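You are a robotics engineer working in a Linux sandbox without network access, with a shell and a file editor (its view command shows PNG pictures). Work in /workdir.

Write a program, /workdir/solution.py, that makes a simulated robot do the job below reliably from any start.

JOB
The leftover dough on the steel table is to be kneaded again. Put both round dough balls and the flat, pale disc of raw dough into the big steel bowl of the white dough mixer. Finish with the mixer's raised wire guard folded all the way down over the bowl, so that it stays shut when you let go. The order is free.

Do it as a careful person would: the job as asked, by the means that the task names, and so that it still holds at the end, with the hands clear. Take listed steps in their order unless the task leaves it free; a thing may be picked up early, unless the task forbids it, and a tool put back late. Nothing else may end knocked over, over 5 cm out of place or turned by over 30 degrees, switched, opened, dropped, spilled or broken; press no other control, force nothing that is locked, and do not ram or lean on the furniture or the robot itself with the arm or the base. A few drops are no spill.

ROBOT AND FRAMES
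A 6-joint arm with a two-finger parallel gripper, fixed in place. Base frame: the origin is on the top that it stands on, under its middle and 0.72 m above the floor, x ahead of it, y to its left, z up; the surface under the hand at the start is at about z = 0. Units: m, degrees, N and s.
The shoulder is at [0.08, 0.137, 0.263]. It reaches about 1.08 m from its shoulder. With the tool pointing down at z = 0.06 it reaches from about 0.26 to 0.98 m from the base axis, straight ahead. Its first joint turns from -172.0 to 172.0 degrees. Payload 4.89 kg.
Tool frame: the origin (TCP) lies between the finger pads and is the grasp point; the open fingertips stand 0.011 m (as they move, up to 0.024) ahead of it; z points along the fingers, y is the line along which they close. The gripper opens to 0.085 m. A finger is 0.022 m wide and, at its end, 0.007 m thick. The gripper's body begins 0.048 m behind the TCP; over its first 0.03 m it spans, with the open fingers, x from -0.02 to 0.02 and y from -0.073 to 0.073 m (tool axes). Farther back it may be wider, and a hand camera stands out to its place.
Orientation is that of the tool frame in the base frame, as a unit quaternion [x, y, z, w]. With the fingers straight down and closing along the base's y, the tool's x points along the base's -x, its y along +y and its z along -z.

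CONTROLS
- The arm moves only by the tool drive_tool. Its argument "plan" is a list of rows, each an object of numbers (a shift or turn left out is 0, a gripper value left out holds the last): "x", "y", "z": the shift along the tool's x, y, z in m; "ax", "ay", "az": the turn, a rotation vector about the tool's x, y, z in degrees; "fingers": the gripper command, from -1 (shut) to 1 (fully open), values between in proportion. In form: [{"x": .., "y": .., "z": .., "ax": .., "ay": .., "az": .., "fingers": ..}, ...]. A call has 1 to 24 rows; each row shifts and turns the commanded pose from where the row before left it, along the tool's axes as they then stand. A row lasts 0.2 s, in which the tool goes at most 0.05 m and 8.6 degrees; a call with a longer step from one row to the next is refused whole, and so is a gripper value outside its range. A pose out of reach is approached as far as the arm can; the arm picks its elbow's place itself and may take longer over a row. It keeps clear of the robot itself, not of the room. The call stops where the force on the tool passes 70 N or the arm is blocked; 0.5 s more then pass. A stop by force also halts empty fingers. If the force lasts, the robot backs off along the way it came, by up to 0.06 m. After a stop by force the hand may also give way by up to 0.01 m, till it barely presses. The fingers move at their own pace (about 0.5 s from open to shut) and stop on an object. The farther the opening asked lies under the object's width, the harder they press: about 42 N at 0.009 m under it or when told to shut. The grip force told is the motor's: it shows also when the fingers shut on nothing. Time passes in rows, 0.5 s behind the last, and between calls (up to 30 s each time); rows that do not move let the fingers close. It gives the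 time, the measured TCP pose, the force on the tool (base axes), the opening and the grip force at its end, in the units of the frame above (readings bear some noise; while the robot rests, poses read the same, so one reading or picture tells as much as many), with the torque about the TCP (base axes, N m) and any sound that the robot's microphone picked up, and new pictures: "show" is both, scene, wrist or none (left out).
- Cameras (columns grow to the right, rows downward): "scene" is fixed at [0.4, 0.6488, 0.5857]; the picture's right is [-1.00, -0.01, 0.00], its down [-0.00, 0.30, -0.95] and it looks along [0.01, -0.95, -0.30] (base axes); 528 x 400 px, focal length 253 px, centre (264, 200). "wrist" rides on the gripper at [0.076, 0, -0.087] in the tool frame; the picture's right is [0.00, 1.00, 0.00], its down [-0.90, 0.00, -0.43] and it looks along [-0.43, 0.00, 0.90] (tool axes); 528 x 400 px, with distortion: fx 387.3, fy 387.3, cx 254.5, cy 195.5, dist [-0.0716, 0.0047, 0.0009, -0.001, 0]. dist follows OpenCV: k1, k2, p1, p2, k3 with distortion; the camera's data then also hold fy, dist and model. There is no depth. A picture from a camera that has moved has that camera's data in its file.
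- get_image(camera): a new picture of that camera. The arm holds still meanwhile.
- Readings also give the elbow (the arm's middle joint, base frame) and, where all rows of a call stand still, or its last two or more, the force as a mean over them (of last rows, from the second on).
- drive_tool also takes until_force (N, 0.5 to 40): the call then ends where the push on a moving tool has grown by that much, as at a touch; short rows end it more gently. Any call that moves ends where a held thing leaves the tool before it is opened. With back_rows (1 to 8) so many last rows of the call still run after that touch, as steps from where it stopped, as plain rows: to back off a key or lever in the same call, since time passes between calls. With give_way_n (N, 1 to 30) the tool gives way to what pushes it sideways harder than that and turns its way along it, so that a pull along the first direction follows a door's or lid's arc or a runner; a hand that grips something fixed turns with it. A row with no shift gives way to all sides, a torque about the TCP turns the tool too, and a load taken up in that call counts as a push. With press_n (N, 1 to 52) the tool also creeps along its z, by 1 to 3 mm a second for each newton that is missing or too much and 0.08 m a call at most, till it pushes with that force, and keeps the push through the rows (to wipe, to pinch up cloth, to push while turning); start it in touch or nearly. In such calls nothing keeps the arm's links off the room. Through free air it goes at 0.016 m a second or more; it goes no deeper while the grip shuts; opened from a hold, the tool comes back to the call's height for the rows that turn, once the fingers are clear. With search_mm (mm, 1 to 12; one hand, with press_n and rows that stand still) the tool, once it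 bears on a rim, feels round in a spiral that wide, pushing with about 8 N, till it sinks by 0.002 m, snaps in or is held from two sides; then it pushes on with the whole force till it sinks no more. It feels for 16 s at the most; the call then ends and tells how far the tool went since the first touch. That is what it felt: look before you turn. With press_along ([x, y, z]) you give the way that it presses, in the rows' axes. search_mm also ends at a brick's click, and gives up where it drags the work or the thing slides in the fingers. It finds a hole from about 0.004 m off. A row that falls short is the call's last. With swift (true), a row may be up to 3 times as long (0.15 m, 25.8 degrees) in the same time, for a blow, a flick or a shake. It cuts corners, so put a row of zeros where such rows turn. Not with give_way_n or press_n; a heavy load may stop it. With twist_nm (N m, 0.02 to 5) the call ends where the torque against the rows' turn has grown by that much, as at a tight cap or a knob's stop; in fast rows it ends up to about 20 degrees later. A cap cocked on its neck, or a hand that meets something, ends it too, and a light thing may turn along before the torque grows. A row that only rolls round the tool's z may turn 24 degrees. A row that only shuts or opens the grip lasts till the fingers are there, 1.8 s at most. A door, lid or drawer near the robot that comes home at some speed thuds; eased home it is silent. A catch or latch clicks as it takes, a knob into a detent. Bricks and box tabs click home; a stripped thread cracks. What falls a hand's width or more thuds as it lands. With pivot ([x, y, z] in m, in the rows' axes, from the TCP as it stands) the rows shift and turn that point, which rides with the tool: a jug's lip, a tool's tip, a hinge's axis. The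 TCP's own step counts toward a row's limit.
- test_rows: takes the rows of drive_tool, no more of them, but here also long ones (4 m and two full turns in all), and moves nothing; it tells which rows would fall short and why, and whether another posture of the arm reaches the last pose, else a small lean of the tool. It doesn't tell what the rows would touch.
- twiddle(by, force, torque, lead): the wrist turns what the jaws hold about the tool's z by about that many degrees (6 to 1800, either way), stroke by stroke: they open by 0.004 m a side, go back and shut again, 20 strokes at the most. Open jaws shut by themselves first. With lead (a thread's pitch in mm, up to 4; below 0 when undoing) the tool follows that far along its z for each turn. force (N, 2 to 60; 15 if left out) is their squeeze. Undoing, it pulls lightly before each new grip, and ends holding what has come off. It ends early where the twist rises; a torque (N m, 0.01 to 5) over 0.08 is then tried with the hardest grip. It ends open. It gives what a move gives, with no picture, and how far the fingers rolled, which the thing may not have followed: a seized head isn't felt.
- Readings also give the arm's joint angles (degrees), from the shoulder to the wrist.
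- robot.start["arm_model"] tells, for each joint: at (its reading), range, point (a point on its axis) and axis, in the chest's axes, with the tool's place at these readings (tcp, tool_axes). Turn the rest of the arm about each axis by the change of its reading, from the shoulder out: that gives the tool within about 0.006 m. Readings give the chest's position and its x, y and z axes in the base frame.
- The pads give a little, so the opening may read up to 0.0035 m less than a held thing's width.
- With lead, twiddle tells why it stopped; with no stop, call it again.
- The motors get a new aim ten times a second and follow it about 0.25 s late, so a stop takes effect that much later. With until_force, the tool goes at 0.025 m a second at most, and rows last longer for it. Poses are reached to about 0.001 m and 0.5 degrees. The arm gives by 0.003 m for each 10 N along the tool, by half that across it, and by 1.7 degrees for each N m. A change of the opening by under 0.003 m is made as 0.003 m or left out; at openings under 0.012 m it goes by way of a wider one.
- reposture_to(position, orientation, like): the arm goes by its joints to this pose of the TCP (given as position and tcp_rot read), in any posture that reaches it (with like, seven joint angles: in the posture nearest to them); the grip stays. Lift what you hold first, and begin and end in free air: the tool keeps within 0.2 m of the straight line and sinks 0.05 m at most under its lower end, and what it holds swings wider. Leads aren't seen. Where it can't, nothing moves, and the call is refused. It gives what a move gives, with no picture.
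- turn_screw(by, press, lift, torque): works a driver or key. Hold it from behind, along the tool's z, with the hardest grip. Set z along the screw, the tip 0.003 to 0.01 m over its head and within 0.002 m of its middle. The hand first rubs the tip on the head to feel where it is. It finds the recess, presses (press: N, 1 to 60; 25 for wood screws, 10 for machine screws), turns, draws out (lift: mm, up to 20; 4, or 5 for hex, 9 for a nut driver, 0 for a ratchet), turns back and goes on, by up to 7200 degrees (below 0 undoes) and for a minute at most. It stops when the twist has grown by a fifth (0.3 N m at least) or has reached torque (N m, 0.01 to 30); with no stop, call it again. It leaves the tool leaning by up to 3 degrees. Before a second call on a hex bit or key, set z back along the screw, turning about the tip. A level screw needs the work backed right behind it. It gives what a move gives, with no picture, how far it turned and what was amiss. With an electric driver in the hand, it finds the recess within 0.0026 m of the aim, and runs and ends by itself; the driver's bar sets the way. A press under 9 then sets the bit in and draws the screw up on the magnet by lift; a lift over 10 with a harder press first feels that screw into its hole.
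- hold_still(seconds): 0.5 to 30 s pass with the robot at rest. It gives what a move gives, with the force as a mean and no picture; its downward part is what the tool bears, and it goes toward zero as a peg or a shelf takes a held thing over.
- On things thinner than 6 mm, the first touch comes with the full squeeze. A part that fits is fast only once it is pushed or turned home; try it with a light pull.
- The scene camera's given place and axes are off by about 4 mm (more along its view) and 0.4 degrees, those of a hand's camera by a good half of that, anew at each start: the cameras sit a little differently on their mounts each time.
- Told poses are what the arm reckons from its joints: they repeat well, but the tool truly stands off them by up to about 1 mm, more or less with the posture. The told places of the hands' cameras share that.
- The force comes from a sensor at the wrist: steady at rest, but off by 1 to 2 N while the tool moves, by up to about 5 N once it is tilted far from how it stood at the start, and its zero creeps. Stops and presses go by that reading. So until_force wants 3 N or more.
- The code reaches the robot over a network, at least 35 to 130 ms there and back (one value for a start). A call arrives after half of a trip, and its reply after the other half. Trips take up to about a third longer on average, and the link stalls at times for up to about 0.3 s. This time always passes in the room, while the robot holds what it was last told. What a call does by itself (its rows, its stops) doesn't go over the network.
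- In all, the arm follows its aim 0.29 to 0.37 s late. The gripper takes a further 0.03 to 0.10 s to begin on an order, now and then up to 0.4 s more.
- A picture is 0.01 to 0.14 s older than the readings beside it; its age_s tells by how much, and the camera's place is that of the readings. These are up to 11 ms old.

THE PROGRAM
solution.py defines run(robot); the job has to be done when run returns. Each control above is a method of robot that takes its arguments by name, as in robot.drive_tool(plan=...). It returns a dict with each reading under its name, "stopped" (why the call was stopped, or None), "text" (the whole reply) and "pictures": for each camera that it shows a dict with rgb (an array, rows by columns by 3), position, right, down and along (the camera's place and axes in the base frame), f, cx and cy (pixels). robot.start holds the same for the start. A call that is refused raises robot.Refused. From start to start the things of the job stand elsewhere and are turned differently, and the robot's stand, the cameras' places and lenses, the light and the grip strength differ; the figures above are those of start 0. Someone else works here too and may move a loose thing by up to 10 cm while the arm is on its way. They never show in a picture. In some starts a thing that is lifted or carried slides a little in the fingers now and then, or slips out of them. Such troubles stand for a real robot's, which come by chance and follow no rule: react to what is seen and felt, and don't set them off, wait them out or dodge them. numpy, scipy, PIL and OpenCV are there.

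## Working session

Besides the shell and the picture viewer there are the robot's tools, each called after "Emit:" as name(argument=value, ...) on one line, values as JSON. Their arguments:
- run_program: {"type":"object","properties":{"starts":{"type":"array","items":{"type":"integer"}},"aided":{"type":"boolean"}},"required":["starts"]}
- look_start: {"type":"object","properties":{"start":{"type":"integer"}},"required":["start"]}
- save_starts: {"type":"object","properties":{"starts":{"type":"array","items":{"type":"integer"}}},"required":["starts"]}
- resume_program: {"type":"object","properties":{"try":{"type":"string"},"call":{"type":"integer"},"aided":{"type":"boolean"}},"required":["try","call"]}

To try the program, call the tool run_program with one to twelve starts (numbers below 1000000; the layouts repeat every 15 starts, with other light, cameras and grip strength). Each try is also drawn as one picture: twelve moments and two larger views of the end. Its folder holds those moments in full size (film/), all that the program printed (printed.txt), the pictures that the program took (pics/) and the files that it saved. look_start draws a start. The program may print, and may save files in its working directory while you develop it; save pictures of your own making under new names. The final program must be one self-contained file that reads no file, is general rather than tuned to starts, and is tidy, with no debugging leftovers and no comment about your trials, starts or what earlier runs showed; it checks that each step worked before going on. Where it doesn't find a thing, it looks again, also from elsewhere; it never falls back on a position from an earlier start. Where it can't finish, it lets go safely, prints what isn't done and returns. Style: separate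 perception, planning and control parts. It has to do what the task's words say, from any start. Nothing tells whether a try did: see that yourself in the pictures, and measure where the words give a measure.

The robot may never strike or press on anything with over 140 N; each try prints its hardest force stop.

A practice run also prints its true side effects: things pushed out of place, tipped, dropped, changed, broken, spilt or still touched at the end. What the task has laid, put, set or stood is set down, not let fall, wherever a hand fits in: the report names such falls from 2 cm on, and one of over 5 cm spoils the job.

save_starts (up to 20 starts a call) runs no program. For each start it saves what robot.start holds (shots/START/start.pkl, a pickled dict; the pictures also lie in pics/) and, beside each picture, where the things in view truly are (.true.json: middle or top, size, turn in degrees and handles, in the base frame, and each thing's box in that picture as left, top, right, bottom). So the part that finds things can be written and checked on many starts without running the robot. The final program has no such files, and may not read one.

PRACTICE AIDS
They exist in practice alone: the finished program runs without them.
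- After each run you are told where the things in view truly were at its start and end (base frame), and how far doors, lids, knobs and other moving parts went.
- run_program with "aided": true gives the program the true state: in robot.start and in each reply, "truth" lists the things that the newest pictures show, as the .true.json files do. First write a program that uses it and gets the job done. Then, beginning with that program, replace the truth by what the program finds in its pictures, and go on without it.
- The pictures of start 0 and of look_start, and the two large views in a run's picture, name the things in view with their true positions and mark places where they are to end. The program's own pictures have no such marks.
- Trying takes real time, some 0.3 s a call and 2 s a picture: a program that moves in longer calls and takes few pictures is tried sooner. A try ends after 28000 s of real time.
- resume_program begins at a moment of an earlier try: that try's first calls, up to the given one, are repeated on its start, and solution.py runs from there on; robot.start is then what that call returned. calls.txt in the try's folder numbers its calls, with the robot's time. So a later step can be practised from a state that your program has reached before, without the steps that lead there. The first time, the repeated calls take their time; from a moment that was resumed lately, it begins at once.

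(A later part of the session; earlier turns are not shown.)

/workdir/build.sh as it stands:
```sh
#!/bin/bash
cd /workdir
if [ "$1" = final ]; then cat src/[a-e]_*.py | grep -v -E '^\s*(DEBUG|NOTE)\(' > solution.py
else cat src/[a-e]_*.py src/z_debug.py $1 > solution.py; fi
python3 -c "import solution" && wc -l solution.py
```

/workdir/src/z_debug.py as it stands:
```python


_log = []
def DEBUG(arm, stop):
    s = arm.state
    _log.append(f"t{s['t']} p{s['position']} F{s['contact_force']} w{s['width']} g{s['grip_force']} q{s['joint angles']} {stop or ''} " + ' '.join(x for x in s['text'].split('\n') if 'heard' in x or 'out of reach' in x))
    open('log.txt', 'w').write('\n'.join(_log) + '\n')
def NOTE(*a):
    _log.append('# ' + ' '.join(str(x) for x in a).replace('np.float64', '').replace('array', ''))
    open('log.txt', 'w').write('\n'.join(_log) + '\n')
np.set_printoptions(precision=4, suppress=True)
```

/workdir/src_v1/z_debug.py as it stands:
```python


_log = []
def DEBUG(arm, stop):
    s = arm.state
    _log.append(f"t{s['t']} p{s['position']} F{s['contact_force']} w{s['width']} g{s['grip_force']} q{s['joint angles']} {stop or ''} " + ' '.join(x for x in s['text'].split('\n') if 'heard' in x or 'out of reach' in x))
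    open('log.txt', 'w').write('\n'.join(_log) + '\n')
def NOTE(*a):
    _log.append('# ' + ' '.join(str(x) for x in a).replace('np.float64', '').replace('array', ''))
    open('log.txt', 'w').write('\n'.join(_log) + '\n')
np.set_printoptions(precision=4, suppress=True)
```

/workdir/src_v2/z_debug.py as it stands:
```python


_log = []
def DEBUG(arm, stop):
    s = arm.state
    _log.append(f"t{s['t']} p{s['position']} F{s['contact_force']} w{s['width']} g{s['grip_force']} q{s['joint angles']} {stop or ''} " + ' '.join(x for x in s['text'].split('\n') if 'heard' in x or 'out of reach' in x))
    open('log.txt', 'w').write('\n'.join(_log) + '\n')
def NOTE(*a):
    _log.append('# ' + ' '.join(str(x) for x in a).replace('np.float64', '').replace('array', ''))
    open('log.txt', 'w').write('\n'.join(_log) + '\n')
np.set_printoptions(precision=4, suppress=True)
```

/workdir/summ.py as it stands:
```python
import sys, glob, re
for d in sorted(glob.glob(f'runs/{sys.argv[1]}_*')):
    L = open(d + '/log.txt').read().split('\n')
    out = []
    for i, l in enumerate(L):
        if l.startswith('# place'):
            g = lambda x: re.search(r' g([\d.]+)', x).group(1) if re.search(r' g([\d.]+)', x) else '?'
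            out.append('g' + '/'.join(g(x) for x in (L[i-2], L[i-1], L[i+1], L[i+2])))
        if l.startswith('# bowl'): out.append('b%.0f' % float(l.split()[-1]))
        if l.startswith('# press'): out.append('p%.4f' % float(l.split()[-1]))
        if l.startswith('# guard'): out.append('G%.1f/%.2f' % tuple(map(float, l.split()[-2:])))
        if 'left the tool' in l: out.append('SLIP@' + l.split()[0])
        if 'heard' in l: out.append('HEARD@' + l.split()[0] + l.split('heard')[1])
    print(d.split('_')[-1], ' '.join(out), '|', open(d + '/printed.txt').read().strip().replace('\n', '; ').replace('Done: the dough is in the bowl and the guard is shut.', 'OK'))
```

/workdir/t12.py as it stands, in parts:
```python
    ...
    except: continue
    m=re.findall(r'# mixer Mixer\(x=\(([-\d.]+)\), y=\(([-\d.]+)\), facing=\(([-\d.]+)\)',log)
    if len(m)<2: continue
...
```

Emit:
run_program(starts=[1009,1016,1017,1018,1019,1024,1029,1031], aided=true)

```text
start 1009: the program ran to its end; ended at 161 s after 103 calls; force stops 0; side effects: none; picture: runs/036_start1009/film.png
truly, at the start (base frame, m): masa ball middle [0.326, -0.352, 0.022]; masa ball middle [0.359, -0.192, 0.02]; raw arepa middle [0.17, -0.319, 0.007]; mixer guard middle [0.237, -0.702, 0.518], turned to 134.5 degrees (shut 0.0, open 134.0)
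truly, at the end (base frame, m): mixer guard middle [0.237, -0.667, 0.315], turned to -0.0 degrees (shut 0.0, open 134.0); head lock lever middle [0.496, -0.476, 0.227], turned to 0.0 degrees (shut 0.0, open 90.0); feed tray middle [0.631, -0.397, 0.383], turned -90.0 degrees; grinder pusher middle [0.631, -0.496, 0.481], turned -90.0 degrees
truly, parts that move: mixer guard turns from 0 (shut) to 134 (open) degrees: 134.5 at the start, -0 to 134.5 on the way, -0 at the end; grinder stop button slides from 0 (shut) to 4 (open) mm: -0 at the start, -0 to -0 on the way, -0 at the end; grinder start button slides from 0 (shut) to 4 (open) mm: -0 at the start, -0 to -0 on the way, -0 at the end; head lock lever turns from 0 (shut) to 90 (open) degrees: 0 at the start, 0 to 0 on the way, 0 at the end; mixer bowl turns from 0 (shut) to 360 (open) degrees: 0 at the start, 0 to 0 on the way, 0 at the end; dough spiral turns from 0 (shut) to 360 (open) degrees: 0 at the start, 0 to 0 on the way, 0 at the end; mixer bowl turns from 0 (shut) to 360 (open) degrees: 0 at the start, 0 to 0 on the way, 0 at the end
Done: the dough is in the bowl and the guard is shut.

start 1016: the program ran to its end; ended at 161 s after 103 calls; force stops 0; side effects: none; picture: runs/036_start1016/film.png
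truly, at the start (base frame, m): masa ball middle [0.326, -0.352, 0.022]; mixer bowl top [0.24, -0.709, 0.036], turned -90.0 degrees; masa ball middle [0.359, -0.192, 0.02]; raw arepa middle [0.17, -0.32, 0.007]; mixer guard middle [0.236, -0.702, 0.518], turned to 134.5 degrees (shut 0.0, open 134.0)
truly, at the end (base frame, m): mixer guard middle [0.236, -0.667, 0.315], turned to -0.0 degrees (shut 0.0, open 134.0); head lock lever middle [0.496, -0.476, 0.227], turned to 0.0 degrees (shut 0.0, open 90.0); feed tray middle [0.631, -0.397, 0.383], turned -90.0 degrees; grinder pusher middle [0.631, -0.496, 0.481], turned -90.0 degrees
truly, parts that move: mixer guard turns from 0 (shut) to 134 (open) degrees: 134.5 at the start, -0 to 134.5 on the way, -0 at the end; grinder stop button slides from 0 (shut) to 4 (open) mm: -0 at the start, -0 to -0 on the way, -0 at the end; grinder start button slides from 0 (shut) to 4 (open) mm: -0 at the start, -0 to -0 on the way, -0 at the end; head lock lever turns from 0 (shut) to 90 (open) degrees: 0 at the start, 0 to 0 on the way, 0 at the end; kitchen scale tare button slides from 0 (shut) to 2 (open) mm: -0 at the start, -0 to -0 on the way, -0 at the end; mixer bowl turns from 0 (shut) to 360 (open) degrees: 0 at the start, 0 to 0 on the way, 0 at the end; dough spiral turns from 0 (shut) to 360 (open) degrees: 0 at the start, 0 to 0 on the way, 0 at the end; mixer bowl turns from 0 (shut) to 360 (open) degrees: 0 at the start, 0 to 0 on the way, 0 at the end
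Done: the dough is in the bowl and the guard is shut.

start 1017: the program ran to its end; ended at 163 s after 103 calls; force stops 0; side effects: none; picture: runs/036_start1017/film.png
truly, at the start (base frame, m): masa ball middle [0.326, -0.402, 0.022]; masa ball middle [0.359, -0.242, 0.02]; raw arepa middle [0.17, -0.369, 0.007]; mixer guard middle [0.237, -0.752, 0.518], turned to 134.5 degrees (shut 0.0, open 134.0)
truly, at the end (base frame, m): mixer guard middle [0.237, -0.717, 0.315], turned to -0.0 degrees (shut 0.0, open 134.0); head lock lever middle [0.496, -0.526, 0.227], turned to 0.0 degrees (shut 0.0, open 90.0); feed tray middle [0.631, -0.447, 0.383], turned -90.0 degrees; grinder pusher middle [0.631, -0.546, 0.481], turned -90.0 degrees
truly, parts that move: mixer guard turns from 0 (shut) to 134 (open) degrees: 134.5 at the start, -0 to 134.5 on the way, -0 at the end; head lock lever turns from 0 (shut) to 90 (open) degrees: 0 at the start, 0 to 0 on the way, 0 at the end; grinder stop button slides from 0 (shut) to 4 (open) mm: -0 at the start, -0 to -0 on the way, -0 at the end; grinder start button slides from 0 (shut) to 4 (open) mm: -0 at the start, -0 to -0 on the way, -0 at the end; mixer bowl turns from 0 (shut) to 360 (open) degrees: 0 at the start, 0 to 0 on the way, 0 at the end; dough spiral turns from 0 (shut) to 360 (open) degrees: 0 at the start, 0 to 0 on the way, 0 at the end; mixer bowl turns from 0 (shut) to 360 (open) degrees: 0 at the start, 0 to 0 on the way, -0 at the end
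Done: the dough is in the bowl and the guard is shut.

start 1018: the program ran to its end; ended at 164 s after 103 calls; force stops 0; side effects: none; picture: runs/036_start1018/film.png
truly, at the start (base frame, m): masa ball middle [0.326, -0.402, 0.022]; masa ball middle [0.359, -0.242, 0.02]; raw arepa middle [0.17, -0.369, 0.007]; mixer guard middle [0.237, -0.752, 0.518], turned to 134.5 degrees (shut 0.0, open 134.0)
truly, at the end (base frame, m): mixer guard middle [0.237, -0.717, 0.315], turned to -0.0 degrees (shut 0.0, open 134.0); head lock lever middle [0.496, -0.526, 0.227], turned to 0.0 degrees (shut 0.0, open 90.0); feed tray middle [0.631, -0.447, 0.383], turned -90.0 degrees; grinder pusher middle [0.631, -0.546, 0.481], turned -90.0 degrees
truly, parts that move: mixer guard turns from 0 (shut) to 134 (open) degrees: 134.5 at the start, -0 to 134.5 on the way, -0 at the end; head lock lever turns from 0 (shut) to 90 (open) degrees: 0 at the start, 0 to 0 on the way, 0 at the end; grinder stop button slides from 0 (shut) to 4 (open) mm: -0 at the start, -0 to -0 on the way, -0 at the end; grinder start button slides from 0 (shut) to 4 (open) mm: -0 at the start, -0 to -0 on the way, -0 at the end; mixer bowl turns from 0 (shut) to 360 (open) degrees: 0 at the start, 0 to 0 on the way, 0 at the end; kitchen scale tare button slides from 0 (shut) to 2 (open) mm: -0 at the start, -0 to -0 on the way, -0 at the end; dough spiral turns from 0 (shut) to 360 (open) degrees: 0 at the start, 0 to 0 on the way, 0 at the end; mixer bowl turns from 0 (shut) to 360 (open) degrees: 0 at the start, 0 to 0 on the way, -0 at the end
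Done: the dough is in the bowl and the guard is shut.

start 1019: the program ran to its end; ended at 172 s after 103 calls; force stops 0; side effects: none; picture: runs/036_start1019/film.png
truly, at the start (base frame, m): masa ball middle [0.326, -0.352, 0.022]; mixer bowl top [0.24, -0.709, 0.036], turned -90.0 degrees; masa ball middle [0.359, -0.192, 0.02]; raw arepa middle [0.17, -0.319, 0.007]; mixer guard middle [0.237, -0.702, 0.518], turned to 134.5 degrees (shut 0.0, open 134.0)
truly, at the end (base frame, m): mixer guard middle [0.237, -0.667, 0.315], turned to -0.0 degrees (shut 0.0, open 134.0); head lock lever middle [0.496, -0.476, 0.227], turned to 0.0 degrees (shut 0.0, open 90.0); feed tray middle [0.631, -0.397, 0.383], turned -90.0 degrees; grinder pusher middle [0.631, -0.496, 0.481], turned -90.0 degrees
truly, parts that move: mixer guard turns from 0 (shut) to 134 (open) degrees: 134.5 at the start, -0 to 134.5 on the way, -0 at the end; grinder stop button slides from 0 (shut) to 4 (open) mm: -0 at the start, -0 to -0 on the way, -0 at the end; grinder start button slides from 0 (shut) to 4 (open) mm: -0 at the start, -0 to -0 on the way, -0 at the end; head lock lever turns from 0 (shut) to 90 (open) degrees: 0 at the start, 0 to 0 on the way, 0 at the end; mixer bowl turns from 0 (shut) to 360 (open) degrees: 0 at the start, 0 to 0 on the way, 0 at the end; dough spiral turns from 0 (shut) to 360 (open) degrees: 0 at the start, 0 to 0 on the way, 0 at the end; mixer bowl turns from 0 (shut) to 360 (open) degrees: 0 at the start, 0 to 0 on the way, 0 at the end
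Done: the dough is in the bowl and the guard is shut.

start 1024: the program ran to its end; ended at 206 s after 130 calls; force stops 0; side effects: none; picture: runs/036_start1024/film.png
truly, at the start (base frame, m): masa ball middle [0.326, -0.352, 0.022]; masa ball middle [0.359, -0.192, 0.02]; raw arepa middle [0.17, -0.319, 0.007]; mixer guard middle [0.237, -0.702, 0.518], turned to 134.5 degrees (shut 0.0, open 134.0)
truly, at the end (base frame, m): mixer guard middle [0.237, -0.667, 0.315], turned to -0.0 degrees (shut 0.0, open 134.0); head lock lever middle [0.496, -0.476, 0.227], turned to 0.0 degrees (shut 0.0, open 90.0); feed tray middle [0.631, -0.397, 0.383], turned -90.0 degrees; grinder pusher middle [0.631, -0.496, 0.481], turned -90.0 degrees
truly, parts that move: mixer guard turns from 0 (shut) to 134 (open) degrees: 134.5 at the start, -0 to 134.5 on the way, -0 at the end; grinder stop button slides from 0 (shut) to 4 (open) mm: -0 at the start, -0 to -0 on the way, -0 at the end; grinder start button slides from 0 (shut) to 4 (open) mm: -0 at the start, -0 to -0 on the way, -0 at the end; head lock lever turns from 0 (shut) to 90 (open) degrees: 0 at the start, 0 to 0 on the way, 0 at the end; mixer bowl turns from 0 (shut) to 360 (open) degrees: 0 at the start, 0 to 0 on the way, 0 at the end; dough spiral turns from 0 (shut) to 360 (open) degrees: 0 at the start, 0 to 0 on the way, 0 at the end; mixer bowl turns from 0 (shut) to 360 (open) degrees: 0 at the start, 0 to 0 on the way, 0 at the end
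Dough: the piece sits loosely in the fingers
Done: the dough is in the bowl and the guard is shut.

start 1029: the program ran to its end; ended at 196 s after 125 calls; force stops 0; side effects: none; picture: runs/036_start1029/film.png
truly, at the start (base frame, m): masa ball middle [0.326, -0.352, 0.022]; mixer bowl top [0.24, -0.709, 0.036], turned -90.0 degrees; masa ball middle [0.359, -0.192, 0.02]; raw arepa middle [0.17, -0.319, 0.007]; mixer guard middle [0.237, -0.702, 0.518], turned to 134.5 degrees (shut 0.0, open 134.0)
truly, at the end (base frame, m): masa ball middle [0.181, -0.678, 0.062]; mixer guard middle [0.237, -0.667, 0.315], turned to -0.0 degrees (shut 0.0, open 134.0); head lock lever middle [0.496, -0.476, 0.227], turned to 0.0 degrees (shut 0.0, open 90.0); feed tray middle [0.631, -0.397, 0.383], turned -90.0 degrees; grinder pusher middle [0.631, -0.496, 0.481], turned -90.0 degrees
truly, parts that move: mixer guard turns from 0 (shut) to 134 (open) degrees: 134.5 at the start, -0 to 134.5 on the way, -0 at the end; grinder stop button slides from 0 (shut) to 4 (open) mm: -0 at the start, -0 to -0 on the way, -0 at the end; grinder start button slides from 0 (shut) to 4 (open) mm: -0 at the start, -0 to -0 on the way, -0 at the end; head lock lever turns from 0 (shut) to 90 (open) degrees: 0 at the start, 0 to 0 on the way, 0 at the end; mixer bowl turns from 0 (shut) to 360 (open) degrees: 0 at the start, 0 to 0 on the way, 0 at the end; dough spiral turns from 0 (shut) to 360 (open) degrees: 0 at the start, 0 to 0 on the way, 0 at the end; mixer bowl turns from 0 (shut) to 360 (open) degrees: 0 at the start, 0 to 0 on the way, -0 at the end
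Dough: the piece slipped out of the fingers
Done: the dough is in the bowl and the guard is shut.

start 1031: the program ran to its end; ended at 165 s after 103 calls; force stops 0; side effects: none; picture: runs/036_start1031/film.png
truly, at the start (base frame, m): masa ball middle [0.326, -0.352, 0.022]; mixer bowl top [0.24, -0.709, 0.036], turned -90.0 degrees; masa ball middle [0.359, -0.192, 0.02]; raw arepa middle [0.17, -0.32, 0.007]; mixer guard middle [0.236, -0.702, 0.518], turned to 134.5 degrees (shut 0.0, open 134.0)
truly, at the end (base frame, m): mixer guard middle [0.236, -0.667, 0.315], turned to -0.0 degrees (shut 0.0, open 134.0); head lock lever middle [0.496, -0.476, 0.227], turned to 0.0 degrees (shut 0.0, open 90.0); feed tray middle [0.631, -0.397, 0.383], turned -90.0 degrees; grinder pusher middle [0.631, -0.496, 0.481], turned -90.0 degrees
truly, parts that move: mixer guard turns from 0 (shut) to 134 (open) degrees: 134.5 at the start, -0 to 134.5 on the way, -0 at the end; grinder stop button slides from 0 (shut) to 4 (open) mm: -0 at the start, -0 to -0 on the way, -0 at the end; grinder start button slides from 0 (shut) to 4 (open) mm: -0 at the start, -0 to -0 on the way, -0 at the end; head lock lever turns from 0 (shut) to 90 (open) degrees: 0 at the start, 0 to 0 on the way, 0 at the end; mixer bowl turns from 0 (shut) to 360 (open) degrees: 0 at the start, 0 to 0 on the way, 0 at the end; dough spiral turns from 0 (shut) to 360 (open) degrees: 0 at the start, 0 to 0 on the way, 0 at the end; mixer bowl turns from 0 (shut) to 360 (open) degrees: 0 at the start, 0 to 0 on the way, -0 at the end
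Done: the dough is in the bowl and the guard is shut.
```

```bash
cd /workdir && cp final_v1.py solution.py; python3 summ.py 036
```

```text
start1009 g5.7/4.9/3.1/3.1 b62 g7.1/4.5/3.1/3.4 b90 g6.4/4.2/2.7/2.6 b124 p0.0000 G2.2/0.65 | OK
start1016 g7.0/4.8/3.2/3.4 b63 g6.5/4.7/3.0/3.4 b90 g6.6/4.4/3.4/3.3 b124 p-0.0041 G1.6/0.69 | OK
start1017 g6.0/4.5/2.7/2.6 b60 g6.7/4.3/3.4/3.6 b85 g6.3/4.6/3.1/3.3 b122 p-0.0009 G-0.7/0.64 | OK
start1018 g7.9/5.3/3.7/3.2 b59 g9.6/5.4/3.8/3.3 b87 g9.4/4.7/2.8/2.6 b115 p-0.0002 G0.4/0.66 | OK
start1019 g8.1/5.3/3.6/3.9 b60 g10.3/5.3/4.0/3.2 b86 g9.9/5.5/3.3/3.2 b133 p0.0000 G1.2/0.68 | OK
start1024 g5.3/3.8/3.3/3.5 b55 g6.7/4.6/4.2/3.5 b80 g6.8/7.6/1.6/1.1 b80 g7.2/5.8/5.0/4.9 b124 p0.0005 G-2.2/0.60 | Dough: the piece sits loosely in the fingers; OK
start1029 g4.9/4.2/4.3/3.7 b57 g6.9/5.3/0.1/0.2 SLIP@t76.1 b57 g9.6/6.9/6.9/6.6 b87 g5.4/3.2/2.6/2.7 b129 p0.0001 G-2.1/0.61 | Dough: the piece slipped out of the fingers; OK
start1031 g5.7/4.4/3.7/3.8 b54 g4.1/3.7/3.2/3.6 b80 g4.2/3.3/2.9/2.5 b125 p0.0002 G0.8/0.61 | OK
```

```bash
cd /workdir && sed -n '/t10[0-9]/,/t135/p' runs/036_start1024/log.txt | cut -c1-150 | head -24; echo; grep -B9 -A4 "left the tool" runs/036_start1029/log.txt | cut -c1-190; echo; for s in 1009 1016 1017 1018 1019 1024 1029 1031; do grep -E "# (mixer|press|guard)" runs/036_start$s/log.txt | sed -E 's/([0-9]\.[0-9]{4})[0-9]+/\1/g; s/[()]//g; s/# mixer Mixer//' | tr '\n' '|'; echo; done; tail -16 runs/036_start1016/log.txt | cut -c1-200
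```

```text
t103.8 p[0.3598, -0.1856, 0.0286] F[0.1, 0.1, 0.5] w0.0232 g6.8 q[-54.0, 22.0, 0.0, 148.1, 170.1, 90.1, 21.6]  
t106.0 p[0.359, -0.185, 0.0877] F[-0.1, 0.3, -0.9] w0.0207 g7.6 q[-54.0, 7.8, 0.0, 146.8, 154.5, 90.1, 21.0]  
# place 104.79140023616671 [0.01   0.05   0.0678] [-0.0003 -0.0872 -0.9962]
t110.3 p[0.2464, -0.4536, 0.2695] F[0.3, 0.4, -0.7] w0.022 g1.6 q[-83.3, 0.9, 0.0, 117.4, 123.2, 90.3, -8.0]  
t112.1 p[0.2464, -0.4537, 0.2694] F[0.5, 0.5, -0.9] w0.0184 g1.1 q[-83.3, 0.9, 0.0, 117.4, 123.3, 90.4, -8.0]  
t113.1 p[0.2471, -0.4532, 0.27] F[0.2, 0.5, -0.8] w0.0167 g4.3 q[-83.2, 0.9, 0.0, 117.3, 123.1, 90.4, -7.9]  
t116.9 p[0.3588, -0.1853, 0.0595] F[0.2, 0.2, -0.4] w0.0167 g3.9 q[-54.1, 14.4, 0.0, 147.9, 162.3, 90.1, 20.9]  
t118.9 p[0.3601, -0.1857, 0.0327] F[-0.8, 0.3, 7.4] w0.0173 g5.5 q[-54.0, 21.1, 0.0, 148.2, 169.5, 90.1, 21.1]  
t121.4 p[0.3599, -0.1856, 0.034] F[0.0, 0.3, 0.1] w0.0851 g0.0 q[-54.0, 20.7, 0.0, 148.2, 169.0, 90.1, 21.0]  
t123.0 p[0.3594, -0.1848, 0.0657] F[0.3, 0.2, 0.1] w0.0851 g0.1 q[-54.0, 12.9, 0.0, 147.7, 160.8, 90.1, 21.1]  
t125.0 p[0.3599, -0.1855, 0.2699] F[0.5, -0.2, -0.1] w0.0851 g0.0 q[-54.1, -18.5, 0.0, 131.6, 113.2, 89.9, 21.5]  
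t126.0 p[0.36, -0.1857, 0.2697] F[0.7, -0.1, -0.1] w0.0851 g0.1 q[-54.1, -18.4, 0.0, 131.6, 113.2, 89.9, 21.5]  
t126.9 p[0.36, -0.1857, 0.2697] F[0.4, -0.2, 0.0] w0.0851 g0.0 q[-54.1, -18.4, 0.0, 131.6, 113.2, 89.9, 21.5]  
t129.5 p[0.2439, -0.5435, 0.3302] F[0.1, 0.3, 0.0] w0.0851 g0.0 q[-84.6, 9.4, 0.0, 97.9, 110.9, 90.4, 5.5]  
# bowl 80.12 79.86
t132.0 p[0.2443, -0.2717, 0.4788] F[-0.1, -0.1, 0.5] w0.0851 g0.1 q[-82.0, -14.5, 0.0, 94.9, 61.1, 87.5, 7.7]  
# spot [(([ 0.362, -0.188,  0.025]), (0.018), 23)]
t134.4 p[0.3628, -0.1877, 0.3002] F[0.3, 0.1, 0.4] w0.0851 g0.1 q[-54.1, -19.5, 0.0, 127.4, 107.5, 89.6, 21.5]  
# spot [(([ 0.363, -0.189,  0.025]), (0.018), 21)]
t137.1 p[0.3619, -0.1899, 0.1103] F[0.4, 0.2, 0.6] w0.0851 g0.0 q[-54.1, 3.7, 0.0, 145.1, 148.8, 90.2, 21.0]  
# spot [(([ 0.362, -0.19 ,  0.025]), (0.019), 24)]
# Grasp(middle=([ 0.3622, -0.1898,  0.004 ]), width=(0.027969849961486166), yaw=(104.79140023616671), lean=0, pinch=(0.013984924980743083))
t138.5 p[0.363, -0.1895, 0.0754] F[0.0, 0.1, 0.8] w0.0851 g0.1 q[-53.9, 11.2, 0.0, 146.5, 157.8, 90.2, 21.1]  
t141.8 p[0.3619, -0.1895, 0.0153] F[-0.1, -0.2, 0.4] w0.0851 g0.1 q[-54.4, 25.6, 0.0, 147.7, 173.4, 89.7, 20.6]  

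# spot [(([ 0.325, -0.349,  0.025]), (0.027), 25)]
t63.0 p[0.3236, -0.3498, 0.11] F[0.4, 0.2, 0.4] w0.0852 g0.1 q[-70.8, 13.2, 0.0, 132.7, 146.0, 90.1, 19.2]  
# spot [(([ 0.326, -0.35 ,  0.025]), (0.028), 29)]
# Grasp(middle=([ 0.3251, -0.3496,  0.004 ]), width=(0.0520856486403702), yaw=(89.90380937467694), lean=0, pinch=(0.022))
t64.2 p[0.325, -0.3495, 0.0748] F[-0.9, -0.6, 0.6] w0.0852 g0.0 q[-70.6, 18.9, 0.0, 133.8, 152.8, 90.1, 19.4]  
t67.4 p[0.3251, -0.3498, 0.0153] F[0.0, -0.2, 0.4] w0.0852 g0.0 q[-70.5, 29.3, 0.0, 134.4, 163.8, 90.1, 19.9]  
t71.9 p[0.3252, -0.3496, 0.0286] F[-0.7, 0.0, 1.5] w0.0232 g6.9 q[-70.7, 26.9, 0.0, 134.2, 160.7, 89.8, 19.2]  
t73.5 p[0.3251, -0.3494, 0.0876] F[-0.2, -0.1, -0.6] w0.0228 g5.3 q[-70.6, 16.8, 0.0, 133.4, 150.3, 90.1, 19.4]  
# place 74.90380937467694 [-0.06    0.03    0.0693] [-0.0003 -0.1736 -0.9848]
t76.1 p[0.2705, -0.3968, 0.27] F[-0.7, -0.6, -0.1] w0.0224 g0.1 q[-79.7, -3.1, 0.0, 119.8, 117.0, 89.5, 17.5] stopped in row 9: the held thing left the tool; the commanded pose is now the me
t77.2 p[0.2701, -0.3971, 0.2699] F[-0.6, -0.1, -0.5] w0.0184 g0.2 q[-79.7, -3.1, 0.0, 119.8, 117.0, 89.6, 17.5]  
t78.6 p[0.2701, -0.3971, 0.2698] F[-0.3, -0.1, -0.3] w0.0848 g0.1 q[-79.7, -3.1, 0.0, 119.8, 117.1, 89.6, 17.5]  
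t79.5 p[0.2701, -0.3971, 0.2698] F[-0.3, -0.4, -0.3] w0.0848 g0.0 q[-79.7, -3.1, 0.0, 119.8, 117.1, 89.6, 17.5]  
t81.1 p[0.2384, -0.544, 0.3301] F[-0.1, 0.3, 0.1] w0.0848 g0.1 q[-85.3, 9.0, 0.0, 98.6, 111.6, 90.2, 4.9]  

x=0.2437, y=-0.7095, facing=89.8372 0.4111|x=0.2436, y=-0.7067, facing=89.7634 0.3993|x=0.2426, y=-0.7064, facing=90.6015 0.2862 134.5|# press 4.3626e-05|# guard 2.2000 0.6517|
x=0.2385, y=-0.7052, facing=90.6852 0.4316|x=0.2400, y=-0.7045, facing=89.6633 0.4183|x=0.2403, y=-0.7050, facing=89.1918 0.3248 134.5|# press -0.0040|# guard 1.6000 0.6916|
x=0.2434, y=-0.7569, facing=89.6535 0.3729|x=0.2432, y=-0.7551, facing=90.2056 0.3582|x=0.2402, y=-0.7556, facing=90.1590 0.2474 134.5|# press -0.0008|# guard -0.6999 0.6443|
x=0.2421, y=-0.7604, facing=90.3113 0.3712|x=0.2431, y=-0.7564, facing=89.3317 0.3889|x=0.2413, y=-0.7569, facing=89.8538 0.3018 134.5|# press -0.0001|# guard 0.4000 0.6587|
x=0.2406, y=-0.7061, facing=89.0267 0.4191|x=0.2402, y=-0.7067, facing=89.8030 0.4292|x=0.2403, y=-0.7073, facing=89.6231 0.3394 134.5|# press 4.3626e-05|# guard 1.2000 0.6760|
x=0.2419, y=-0.7065, facing=89.1922 0.4093|x=0.2423, y=-0.7026, facing=89.7914 0.3829|x=0.2404, y=-0.7075, facing=90.1691 0.2667 134.5|# press 0.0005|# guard -2.1999 0.5995|
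x=0.2372, y=-0.7044, facing=93.2284 0.3672|x=0.2380, y=-0.7037, facing=89.9038 0.3678|x=0.2393, y=-0.7090, facing=90.2783 0.2502 134.5|# press 0.0001|# guard -2.0999 0.6115|
x=0.2400, y=-0.7121, facing=94.2199 0.3567|x=0.2422, y=-0.7075, facing=89.8700 0.3603|x=0.2399, y=-0.7081, facing=90.2570 0.3093 134.5|# press 0.0002|# guard 0.8000 0.6080|
t124.7 p[0.2417, -0.3244, 0.5193] F[0.2, 1.6, 1.9] w0.0846 g0.1 q[-75.6, -37.4, 0.0, 121.3, 122.9, 99.2, 11.3]  
t126.6 p[0.2421, -0.4451, 0.6595] F[0.0, 0.9, 1.0] w0.0846 g0.0 q[-82.4, -8.6, 0.0, 72.9, 84.0, 92.9, 7.3]  
t129.7 p[0.2615, -0.6512, 0.7784] F[0.1, 1.2, 1.3] w0.0846 g0.2 q[-82.3, 16.9, 0.0, 37.3, 94.0, 95.1, -83.8]  
# mixer Mixer(x=(0.24033984699973396), y=(-0.7050725237775877), facing=(89.19188633395522)) 0.32481643780577485 134.5
t132.3 p[0.2635, -0.6946, 0.7293] F[0.2, 1.5, 1.9] w0.0296 g0.0 q[-82.7, 19.1, 0.0, 42.4, 101.2, 95.0, -83.6]  
t135.0 p[0.2618, -0.723, 0.693] F[0.0, 1.0, 2.0] w0.0296 g0.0 q[-82.9, 20.7, 0.0, 46.2, 106.8, 95.3, -84.2]  
t140.6 p[0.2683, -0.4381, 0.4087] F[1.1, 2.0, -0.6] w0.0304 g1.7 q[-72.5, -10.0, 0.0, 139.6, 191.1, 106.2, -81.2]  
t143.7 p[0.2683, -0.4972, 0.2377] F[1.5, 2.9, -0.2] w0.0304 g1.4 q[-74.7, 36.1, 0.0, 139.3, 247.2, 105.5, -84.7]  
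t146.4 p[0.2658, -0.5099, 0.2245] F[2.7, 5.6, -0.1] w0.0308 g2.0 q[-75.9, 39.4, 0.0, 137.5, 249.5, 104.0, -85.5] stopped in row 10: the force on the tool changed by as much as was asked; the commanded
t150.1 p[0.2659, -0.483, 0.2259] F[0.8, 1.9, 2.4] w0.0296 g0.1 q[-74.6, 39.4, 0.0, 140.9, 253.0, 105.4, -85.4]  
t152.5 p[0.2651, -0.5103, 0.2519] F[1.2, 2.4, 2.7] w0.0 g17.1 q[-76.0, 34.9, 0.0, 138.0, 246.4, 104.0, -85.7]  
t155.2 p[0.2653, -0.5096, 0.2277] F[2.3, 4.2, 4.2] w0.0 g16.6 q[-75.6, 39.7, 0.0, 137.3, 250.6, 104.8, -85.5] stopped in row 10: the force on the tool changed by as much as was asked; the commanded po
# press -0.004056373558169929
t157.2 p[0.2662, -0.4829, 0.2704] F[0.8, 2.2, 2.4] w0.0 g16.9 q[-74.4, 30.3, 0.0, 141.8, 245.3, 105.5, -85.7]  
t160.9 p[0.2464, -0.324, 0.3591] F[0.4, 0.9, 2.0] w0.085 g0.1 q[-72.6, -32.5, 0.0, 146.9, 158.3, 102.6, 13.1]  
# guard 1.6000000000000019 0.6916629870107224
```

```bash
cd /workdir && ./build.sh final && cp solution.py final_v2.py && grep -c -E "DEBUG|NOTE|open\(|truth" solution.py; awk 'length>120{print FNR": "length}' solution.py; python3 -c "print([ (s, s%15) for s in [30000+1501*i for i in range(15)]])"
```

```text
926 solution.py
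0
[(30000, 0), (31501, 1), (33002, 2), (34503, 3), (36004, 4), (37505, 5), (39006, 6), (40507, 7), (42008, 8), (43509, 9), (45010, 10), (46511, 11), (48012, 12), (49513, 13), (51014, 14)]
```

Emit:
run_program(starts=[30000,31501,33002,34503,36004,37505,39006,40507])

```text
start 30000: the program ran to its end; ended at 167 s after 104 calls; force stops 0; side effects: none; picture: runs/037_start30000/film.png
truly, at the start (base frame, m): masa ball middle [0.326, -0.402, 0.022]; mixer bowl top [0.24, -0.759, 0.036], turned -90.0 degrees; masa ball middle [0.359, -0.242, 0.02]; raw arepa middle [0.17, -0.37, 0.007]; mixer guard middle [0.236, -0.752, 0.518], turned to 134.5 degrees (shut 0.0, open 134.0)
truly, at the end (base frame, m): mixer guard middle [0.236, -0.717, 0.315], turned to -0.0 degrees (shut 0.0, open 134.0); head lock lever middle [0.496, -0.526, 0.227], turned to 0.0 degrees (shut 0.0, open 90.0); feed tray middle [0.631, -0.447, 0.383], turned -90.0 degrees; grinder pusher middle [0.631, -0.546, 0.481], turned -90.0 degrees
truly, parts that move: mixer guard turns from 0 (shut) to 134 (open) degrees: 134.5 at the start, -0 to 134.5 on the way, -0 at the end; grinder stop button slides from 0 (shut) to 4 (open) mm: -0 at the start, -0 to -0 on the way, -0 at the end; grinder start button slides from 0 (shut) to 4 (open) mm: -0 at the start, -0 to -0 on the way, -0 at the end; head lock lever turns from 0 (shut) to 90 (open) degrees: 0 at the start, 0 to 0 on the way, 0 at the end; mixer bowl turns from 0 (shut) to 360 (open) degrees: 0 at the start, 0 to 0 on the way, 0 at the end; kitchen scale tare button slides from 0 (shut) to 2 (open) mm: -0 at the start, -0 to -0 on the way, -0 at the end; dough spiral turns from 0 (shut) to 360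 (open) degrees: 0 at the start, 0 to 0 on the way, 0 at the end; mixer bowl turns from 0 (shut) to 360 (open) degrees: 0 at the start, 0 to 0 on the way, -0 at the end
Done: the dough is in the bowl and the guard is shut.

start 31501: the program ran to its end; ended at 163 s after 103 calls; force stops 0; side effects: none; picture: runs/037_start31501/film.png
truly, at the start (base frame, m): masa ball middle [0.326, -0.402, 0.022]; mixer bowl top [0.24, -0.759, 0.036], turned -90.0 degrees; masa ball middle [0.359, -0.242, 0.02]; raw arepa middle [0.17, -0.37, 0.007]; mixer guard middle [0.236, -0.752, 0.518], turned to 134.5 degrees (shut 0.0, open 134.0)
truly, at the end (base frame, m): mixer guard middle [0.236, -0.717, 0.315], turned to -0.0 degrees (shut 0.0, open 134.0); head lock lever middle [0.496, -0.526, 0.227], turned to 0.0 degrees (shut 0.0, open 90.0); feed tray middle [0.631, -0.447, 0.383], turned -90.0 degrees; grinder pusher middle [0.631, -0.546, 0.481], turned -90.0 degrees
truly, parts that move: mixer guard turns from 0 (shut) to 134 (open) degrees: 134.5 at the start, -0 to 134.5 on the way, -0 at the end; grinder stop button slides from 0 (shut) to 4 (open) mm: -0 at the start, -0 to -0 on the way, -0 at the end; grinder start button slides from 0 (shut) to 4 (open) mm: -0 at the start, -0 to -0 on the way, -0 at the end; head lock lever turns from 0 (shut) to 90 (open) degrees: 0 at the start, 0 to 0 on the way, 0 at the end; mixer bowl turns from 0 (shut) to 360 (open) degrees: 0 at the start, 0 to 0 on the way, 0 at the end; dough spiral turns from 0 (shut) to 360 (open) degrees: 0 at the start, 0 to 0 on the way, 0 at the end; mixer bowl turns from 0 (shut) to 360 (open) degrees: 0 at the start, 0 to 0 on the way, 0 at the end
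Done: the dough is in the bowl and the guard is shut.

start 33002: the program ran to its end; ended at 162 s after 103 calls; force stops 0; side effects: none; picture: runs/037_start33002/film.png
truly, at the start (base frame, m): masa ball middle [0.326, -0.402, 0.022]; masa ball middle [0.359, -0.242, 0.02]; raw arepa middle [0.17, -0.369, 0.007]; mixer guard middle [0.237, -0.752, 0.518], turned to 134.5 degrees (shut 0.0, open 134.0)
truly, at the end (base frame, m): masa ball middle [0.2, -0.732, 0.061]; mixer guard middle [0.237, -0.717, 0.315], turned to -0.0 degrees (shut 0.0, open 134.0); head lock lever middle [0.496, -0.526, 0.227], turned to 0.0 degrees (shut 0.0, open 90.0); feed tray middle [0.631, -0.447, 0.383], turned -90.0 degrees; grinder pusher middle [0.631, -0.546, 0.481], turned -90.0 degrees
truly, parts that move: mixer guard turns from 0 (shut) to 134 (open) degrees: 134.5 at the start, -0 to 134.5 on the way, -0 at the end; grinder stop button slides from 0 (shut) to 4 (open) mm: -0 at the start, -0 to -0 on the way, -0 at the end; grinder start button slides from 0 (shut) to 4 (open) mm: -0 at the start, -0 to -0 on the way, -0 at the end; head lock lever turns from 0 (shut) to 90 (open) degrees: 0 at the start, 0 to 0 on the way, 0 at the end; mixer bowl turns from 0 (shut) to 360 (open) degrees: 0 at the start, 0 to 0 on the way, 0 at the end; dough spiral turns from 0 (shut) to 360 (open) degrees: 0 at the start, 0 to 0 on the way, 0 at the end; mixer bowl turns from 0 (shut) to 360 (open) degrees: 0 at the start, 0 to 0 on the way, -0 at the end
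Done: the dough is in the bowl and the guard is shut.

start 34503: the program ran to its end; ended at 162 s after 103 calls; force stops 0; side effects: none; picture: runs/037_start34503/film.png
truly, at the start (base frame, m): masa ball middle [0.326, -0.402, 0.022]; masa ball middle [0.359, -0.242, 0.02]; raw arepa middle [0.17, -0.37, 0.007]; mixer guard middle [0.236, -0.752, 0.518], turned to 134.5 degrees (shut 0.0, open 134.0)
truly, at the end (base frame, m): masa ball middle [0.183, -0.731, 0.061]; mixer guard middle [0.236, -0.717, 0.315], turned to -0.0 degrees (shut 0.0, open 134.0); head lock lever middle [0.496, -0.526, 0.227], turned to 0.0 degrees (shut 0.0, open 90.0); feed tray middle [0.631, -0.447, 0.383], turned -90.0 degrees; grinder pusher middle [0.631, -0.546, 0.481], turned -90.0 degrees
truly, parts that move: mixer guard turns from 0 (shut) to 134 (open) degrees: 134.5 at the start, -0 to 134.5 on the way, -0 at the end; grinder stop button slides from 0 (shut) to 4 (open) mm: -0 at the start, -0 to -0 on the way, -0 at the end; grinder start button slides from 0 (shut) to 4 (open) mm: -0 at the start, -0 to -0 on the way, -0 at the end; head lock lever turns from 0 (shut) to 90 (open) degrees: 0 at the start, 0 to 0 on the way, 0 at the end; mixer bowl turns from 0 (shut) to 360 (open) degrees: 0 at the start, 0 to 0 on the way, 0 at the end; kitchen scale tare button slides from 0 (shut) to 2 (open) mm: -0 at the start, -0 to -0 on the way, -0 at the end; dough spiral turns from 0 (shut) to 360 (open) degrees: 0 at the start, 0 to 0 on the way, 0 at the end; mixer bowl turns from 0 (shut) to 360 (open) degrees: 0 at the start, 0 to 0 on the way, 0 at the end
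Done: the dough is in the bowl and the guard is shut.

start 36004: the program ran to its end; ended at 198 s after 124 calls; force stops 0; side effects: none; picture: runs/037_start36004/film.png
truly, at the start (base frame, m): masa ball middle [0.326, -0.352, 0.022]; masa ball middle [0.359, -0.192, 0.02]; raw arepa middle [0.17, -0.319, 0.007]; mixer guard middle [0.237, -0.702, 0.518], turned to 134.5 degrees (shut 0.0, open 134.0)
truly, at the end (base frame, m): mixer guard middle [0.237, -0.667, 0.315], turned to -0.0 degrees (shut 0.0, open 134.0); head lock lever middle [0.496, -0.476, 0.227], turned to 0.0 degrees (shut 0.0, open 90.0); feed tray middle [0.631, -0.397, 0.383], turned -90.0 degrees; grinder pusher middle [0.631, -0.496, 0.481], turned -90.0 degrees
truly, parts that move: mixer guard turns from 0 (shut) to 134 (open) degrees: 134.5 at the start, -0 to 134.5 on the way, -0 at the end; head lock lever turns from 0 (shut) to 90 (open) degrees: 0 at the start, 0 to 0 on the way, 0 at the end; grinder stop button slides from 0 (shut) to 4 (open) mm: -0 at the start, -0 to -0 on the way, -0 at the end; grinder start button slides from 0 (shut) to 4 (open) mm: -0 at the start, -0 to -0 on the way, -0 at the end; mixer bowl turns from 0 (shut) to 360 (open) degrees: 0 at the start, 0 to 0 on the way, 0 at the end; kitchen scale tare button slides from 0 (shut) to 2 (open) mm: -0 at the start, -0 to -0 on the way, -0 at the end; dough spiral turns from 0 (shut) to 360 (open) degrees: 0 at the start, 0 to 0 on the way, 0 at the end; mixer bowl turns from 0 (shut) to 360 (open) degrees: 0 at the start, 0 to 0 on the way, -0 at the end
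Dough: the piece slipped out of the fingers
Done: the dough is in the bowl and the guard is shut.

start 37505: the program ran to its end; ended at 194 s after 124 calls; force stops 0; side effects: none; picture: runs/037_start37505/film.png
truly, at the start (base frame, m): masa ball middle [0.326, -0.402, 0.022]; mixer bowl top [0.24, -0.759, 0.036], turned -90.0 degrees; masa ball middle [0.359, -0.242, 0.02]; raw arepa middle [0.17, -0.37, 0.007]; mixer guard middle [0.236, -0.752, 0.518], turned to 134.5 degrees (shut 0.0, open 134.0)
truly, at the end (base frame, m): mixer guard middle [0.236, -0.717, 0.315], turned to -0.0 degrees (shut 0.0, open 134.0); head lock lever middle [0.496, -0.526, 0.227], turned to 0.0 degrees (shut 0.0, open 90.0); feed tray middle [0.631, -0.447, 0.383], turned -90.0 degrees; grinder pusher middle [0.631, -0.546, 0.481], turned -90.0 degrees
truly, parts that move: mixer guard turns from 0 (shut) to 134 (open) degrees: 134.5 at the start, -0 to 134.5 on the way, -0 at the end; grinder stop button slides from 0 (shut) to 4 (open) mm: -0 at the start, -0 to -0 on the way, -0 at the end; grinder start button slides from 0 (shut) to 4 (open) mm: -0 at the start, -0 to -0 on the way, -0 at the end; head lock lever turns from 0 (shut) to 90 (open) degrees: 0 at the start, 0 to 0 on the way, 0 at the end; mixer bowl turns from 0 (shut) to 360 (open) degrees: 0 at the start, 0 to 0 on the way, 0 at the end; dough spiral turns from 0 (shut) to 360 (open) degrees: 0 at the start, 0 to 0 on the way, 0 at the end; mixer bowl turns from 0 (shut) to 360 (open) degrees: 0 at the start, 0 to 0 on the way, 0 at the end
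Dough: the piece slipped out of the fingers
Done: the dough is in the bowl and the guard is shut.

start 39006: the program ran to its end; ended at 161 s after 103 calls; force stops 0; side effects: none; picture: runs/037_start39006/film.png
truly, at the start (base frame, m): masa ball middle [0.326, -0.402, 0.022]; masa ball middle [0.359, -0.242, 0.02]; raw arepa middle [0.17, -0.369, 0.007]; mixer guard middle [0.237, -0.752, 0.518], turned to 134.5 degrees (shut 0.0, open 134.0)
truly, at the end (base frame, m): mixer guard middle [0.237, -0.717, 0.315], turned to -0.0 degrees (shut 0.0, open 134.0); head lock lever middle [0.496, -0.526, 0.227], turned to 0.0 degrees (shut 0.0, open 90.0); feed tray middle [0.631, -0.447, 0.383], turned -90.0 degrees; grinder pusher middle [0.631, -0.546, 0.481], turned -90.0 degrees
truly, parts that move: mixer guard turns from 0 (shut) to 134 (open) degrees: 134.5 at the start, -0 to 134.5 on the way, -0 at the end; grinder stop button slides from 0 (shut) to 4 (open) mm: -0 at the start, -0 to -0 on the way, -0 at the end; grinder start button slides from 0 (shut) to 4 (open) mm: -0 at the start, -0 to -0 on the way, -0 at the end; head lock lever turns from 0 (shut) to 90 (open) degrees: 0 at the start, 0 to 0 on the way, 0 at the end; mixer bowl turns from 0 (shut) to 360 (open) degrees: 0 at the start, 0 to 0 on the way, 0 at the end; dough spiral turns from 0 (shut) to 360 (open) degrees: 0 at the start, 0 to 0 on the way, 0 at the end; mixer bowl turns from 0 (shut) to 360 (open) degrees: 0 at the start, 0 to 0 on the way, -0 at the end; kitchen scale tare button slides from 0 (shut) to 2 (open) mm: -0 at the start, -0 to -0 on the way, -0 at the end
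Done: the dough is in the bowl and the guard is shut.

start 40507: the program ran to its end; ended at 167 s after 102 calls; force stops 0; side effects: none; picture: runs/037_start40507/film.png
truly, at the start (base frame, m): masa ball middle [0.326, -0.402, 0.022]; masa ball middle [0.359, -0.242, 0.02]; raw arepa middle [0.17, -0.369, 0.007]; mixer guard middle [0.237, -0.752, 0.518], turned to 134.5 degrees (shut 0.0, open 134.0)
truly, at the end (base frame, m): mixer guard middle [0.237, -0.717, 0.315], turned to -0.0 degrees (shut 0.0, open 134.0); head lock lever middle [0.496, -0.526, 0.227], turned to 0.0 degrees (shut 0.0, open 90.0); feed tray middle [0.631, -0.447, 0.383], turned -90.0 degrees; grinder pusher middle [0.631, -0.546, 0.481], turned -90.0 degrees
truly, parts that move: mixer guard turns from 0 (shut) to 134 (open) degrees: 134.5 at the start, -0 to 134.5 on the way, -0 at the end; head lock lever turns from 0 (shut) to 90 (open) degrees: 0 at the start, 0 to 0 on the way, 0 at the end; grinder stop button slides from 0 (shut) to 4 (open) mm: -0 at the start, -0 to -0 on the way, -0 at the end; grinder start button slides from 0 (shut) to 4 (open) mm: -0 at the start, -0 to -0 on the way, -0 at the end; kitchen scale tare button slides from 0 (shut) to 2 (open) mm: -0 at the start, -0 to -0 on the way, -0 at the end; mixer bowl turns from 0 (shut) to 360 (open) degrees: 0 at the start, 0 to 0 on the way, 0 at the end; dough spiral turns from 0 (shut) to 360 (open) degrees: 0 at the start, 0 to 0 on the way, 0 at the end; mixer bowl turns from 0 (shut) to 360 (open) degrees: 0 at the start, 0 to 0 on the way, 0 at the end
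Dough: the piece slipped out of the fingers
Done: the dough is in the bowl and the guard is shut.
```

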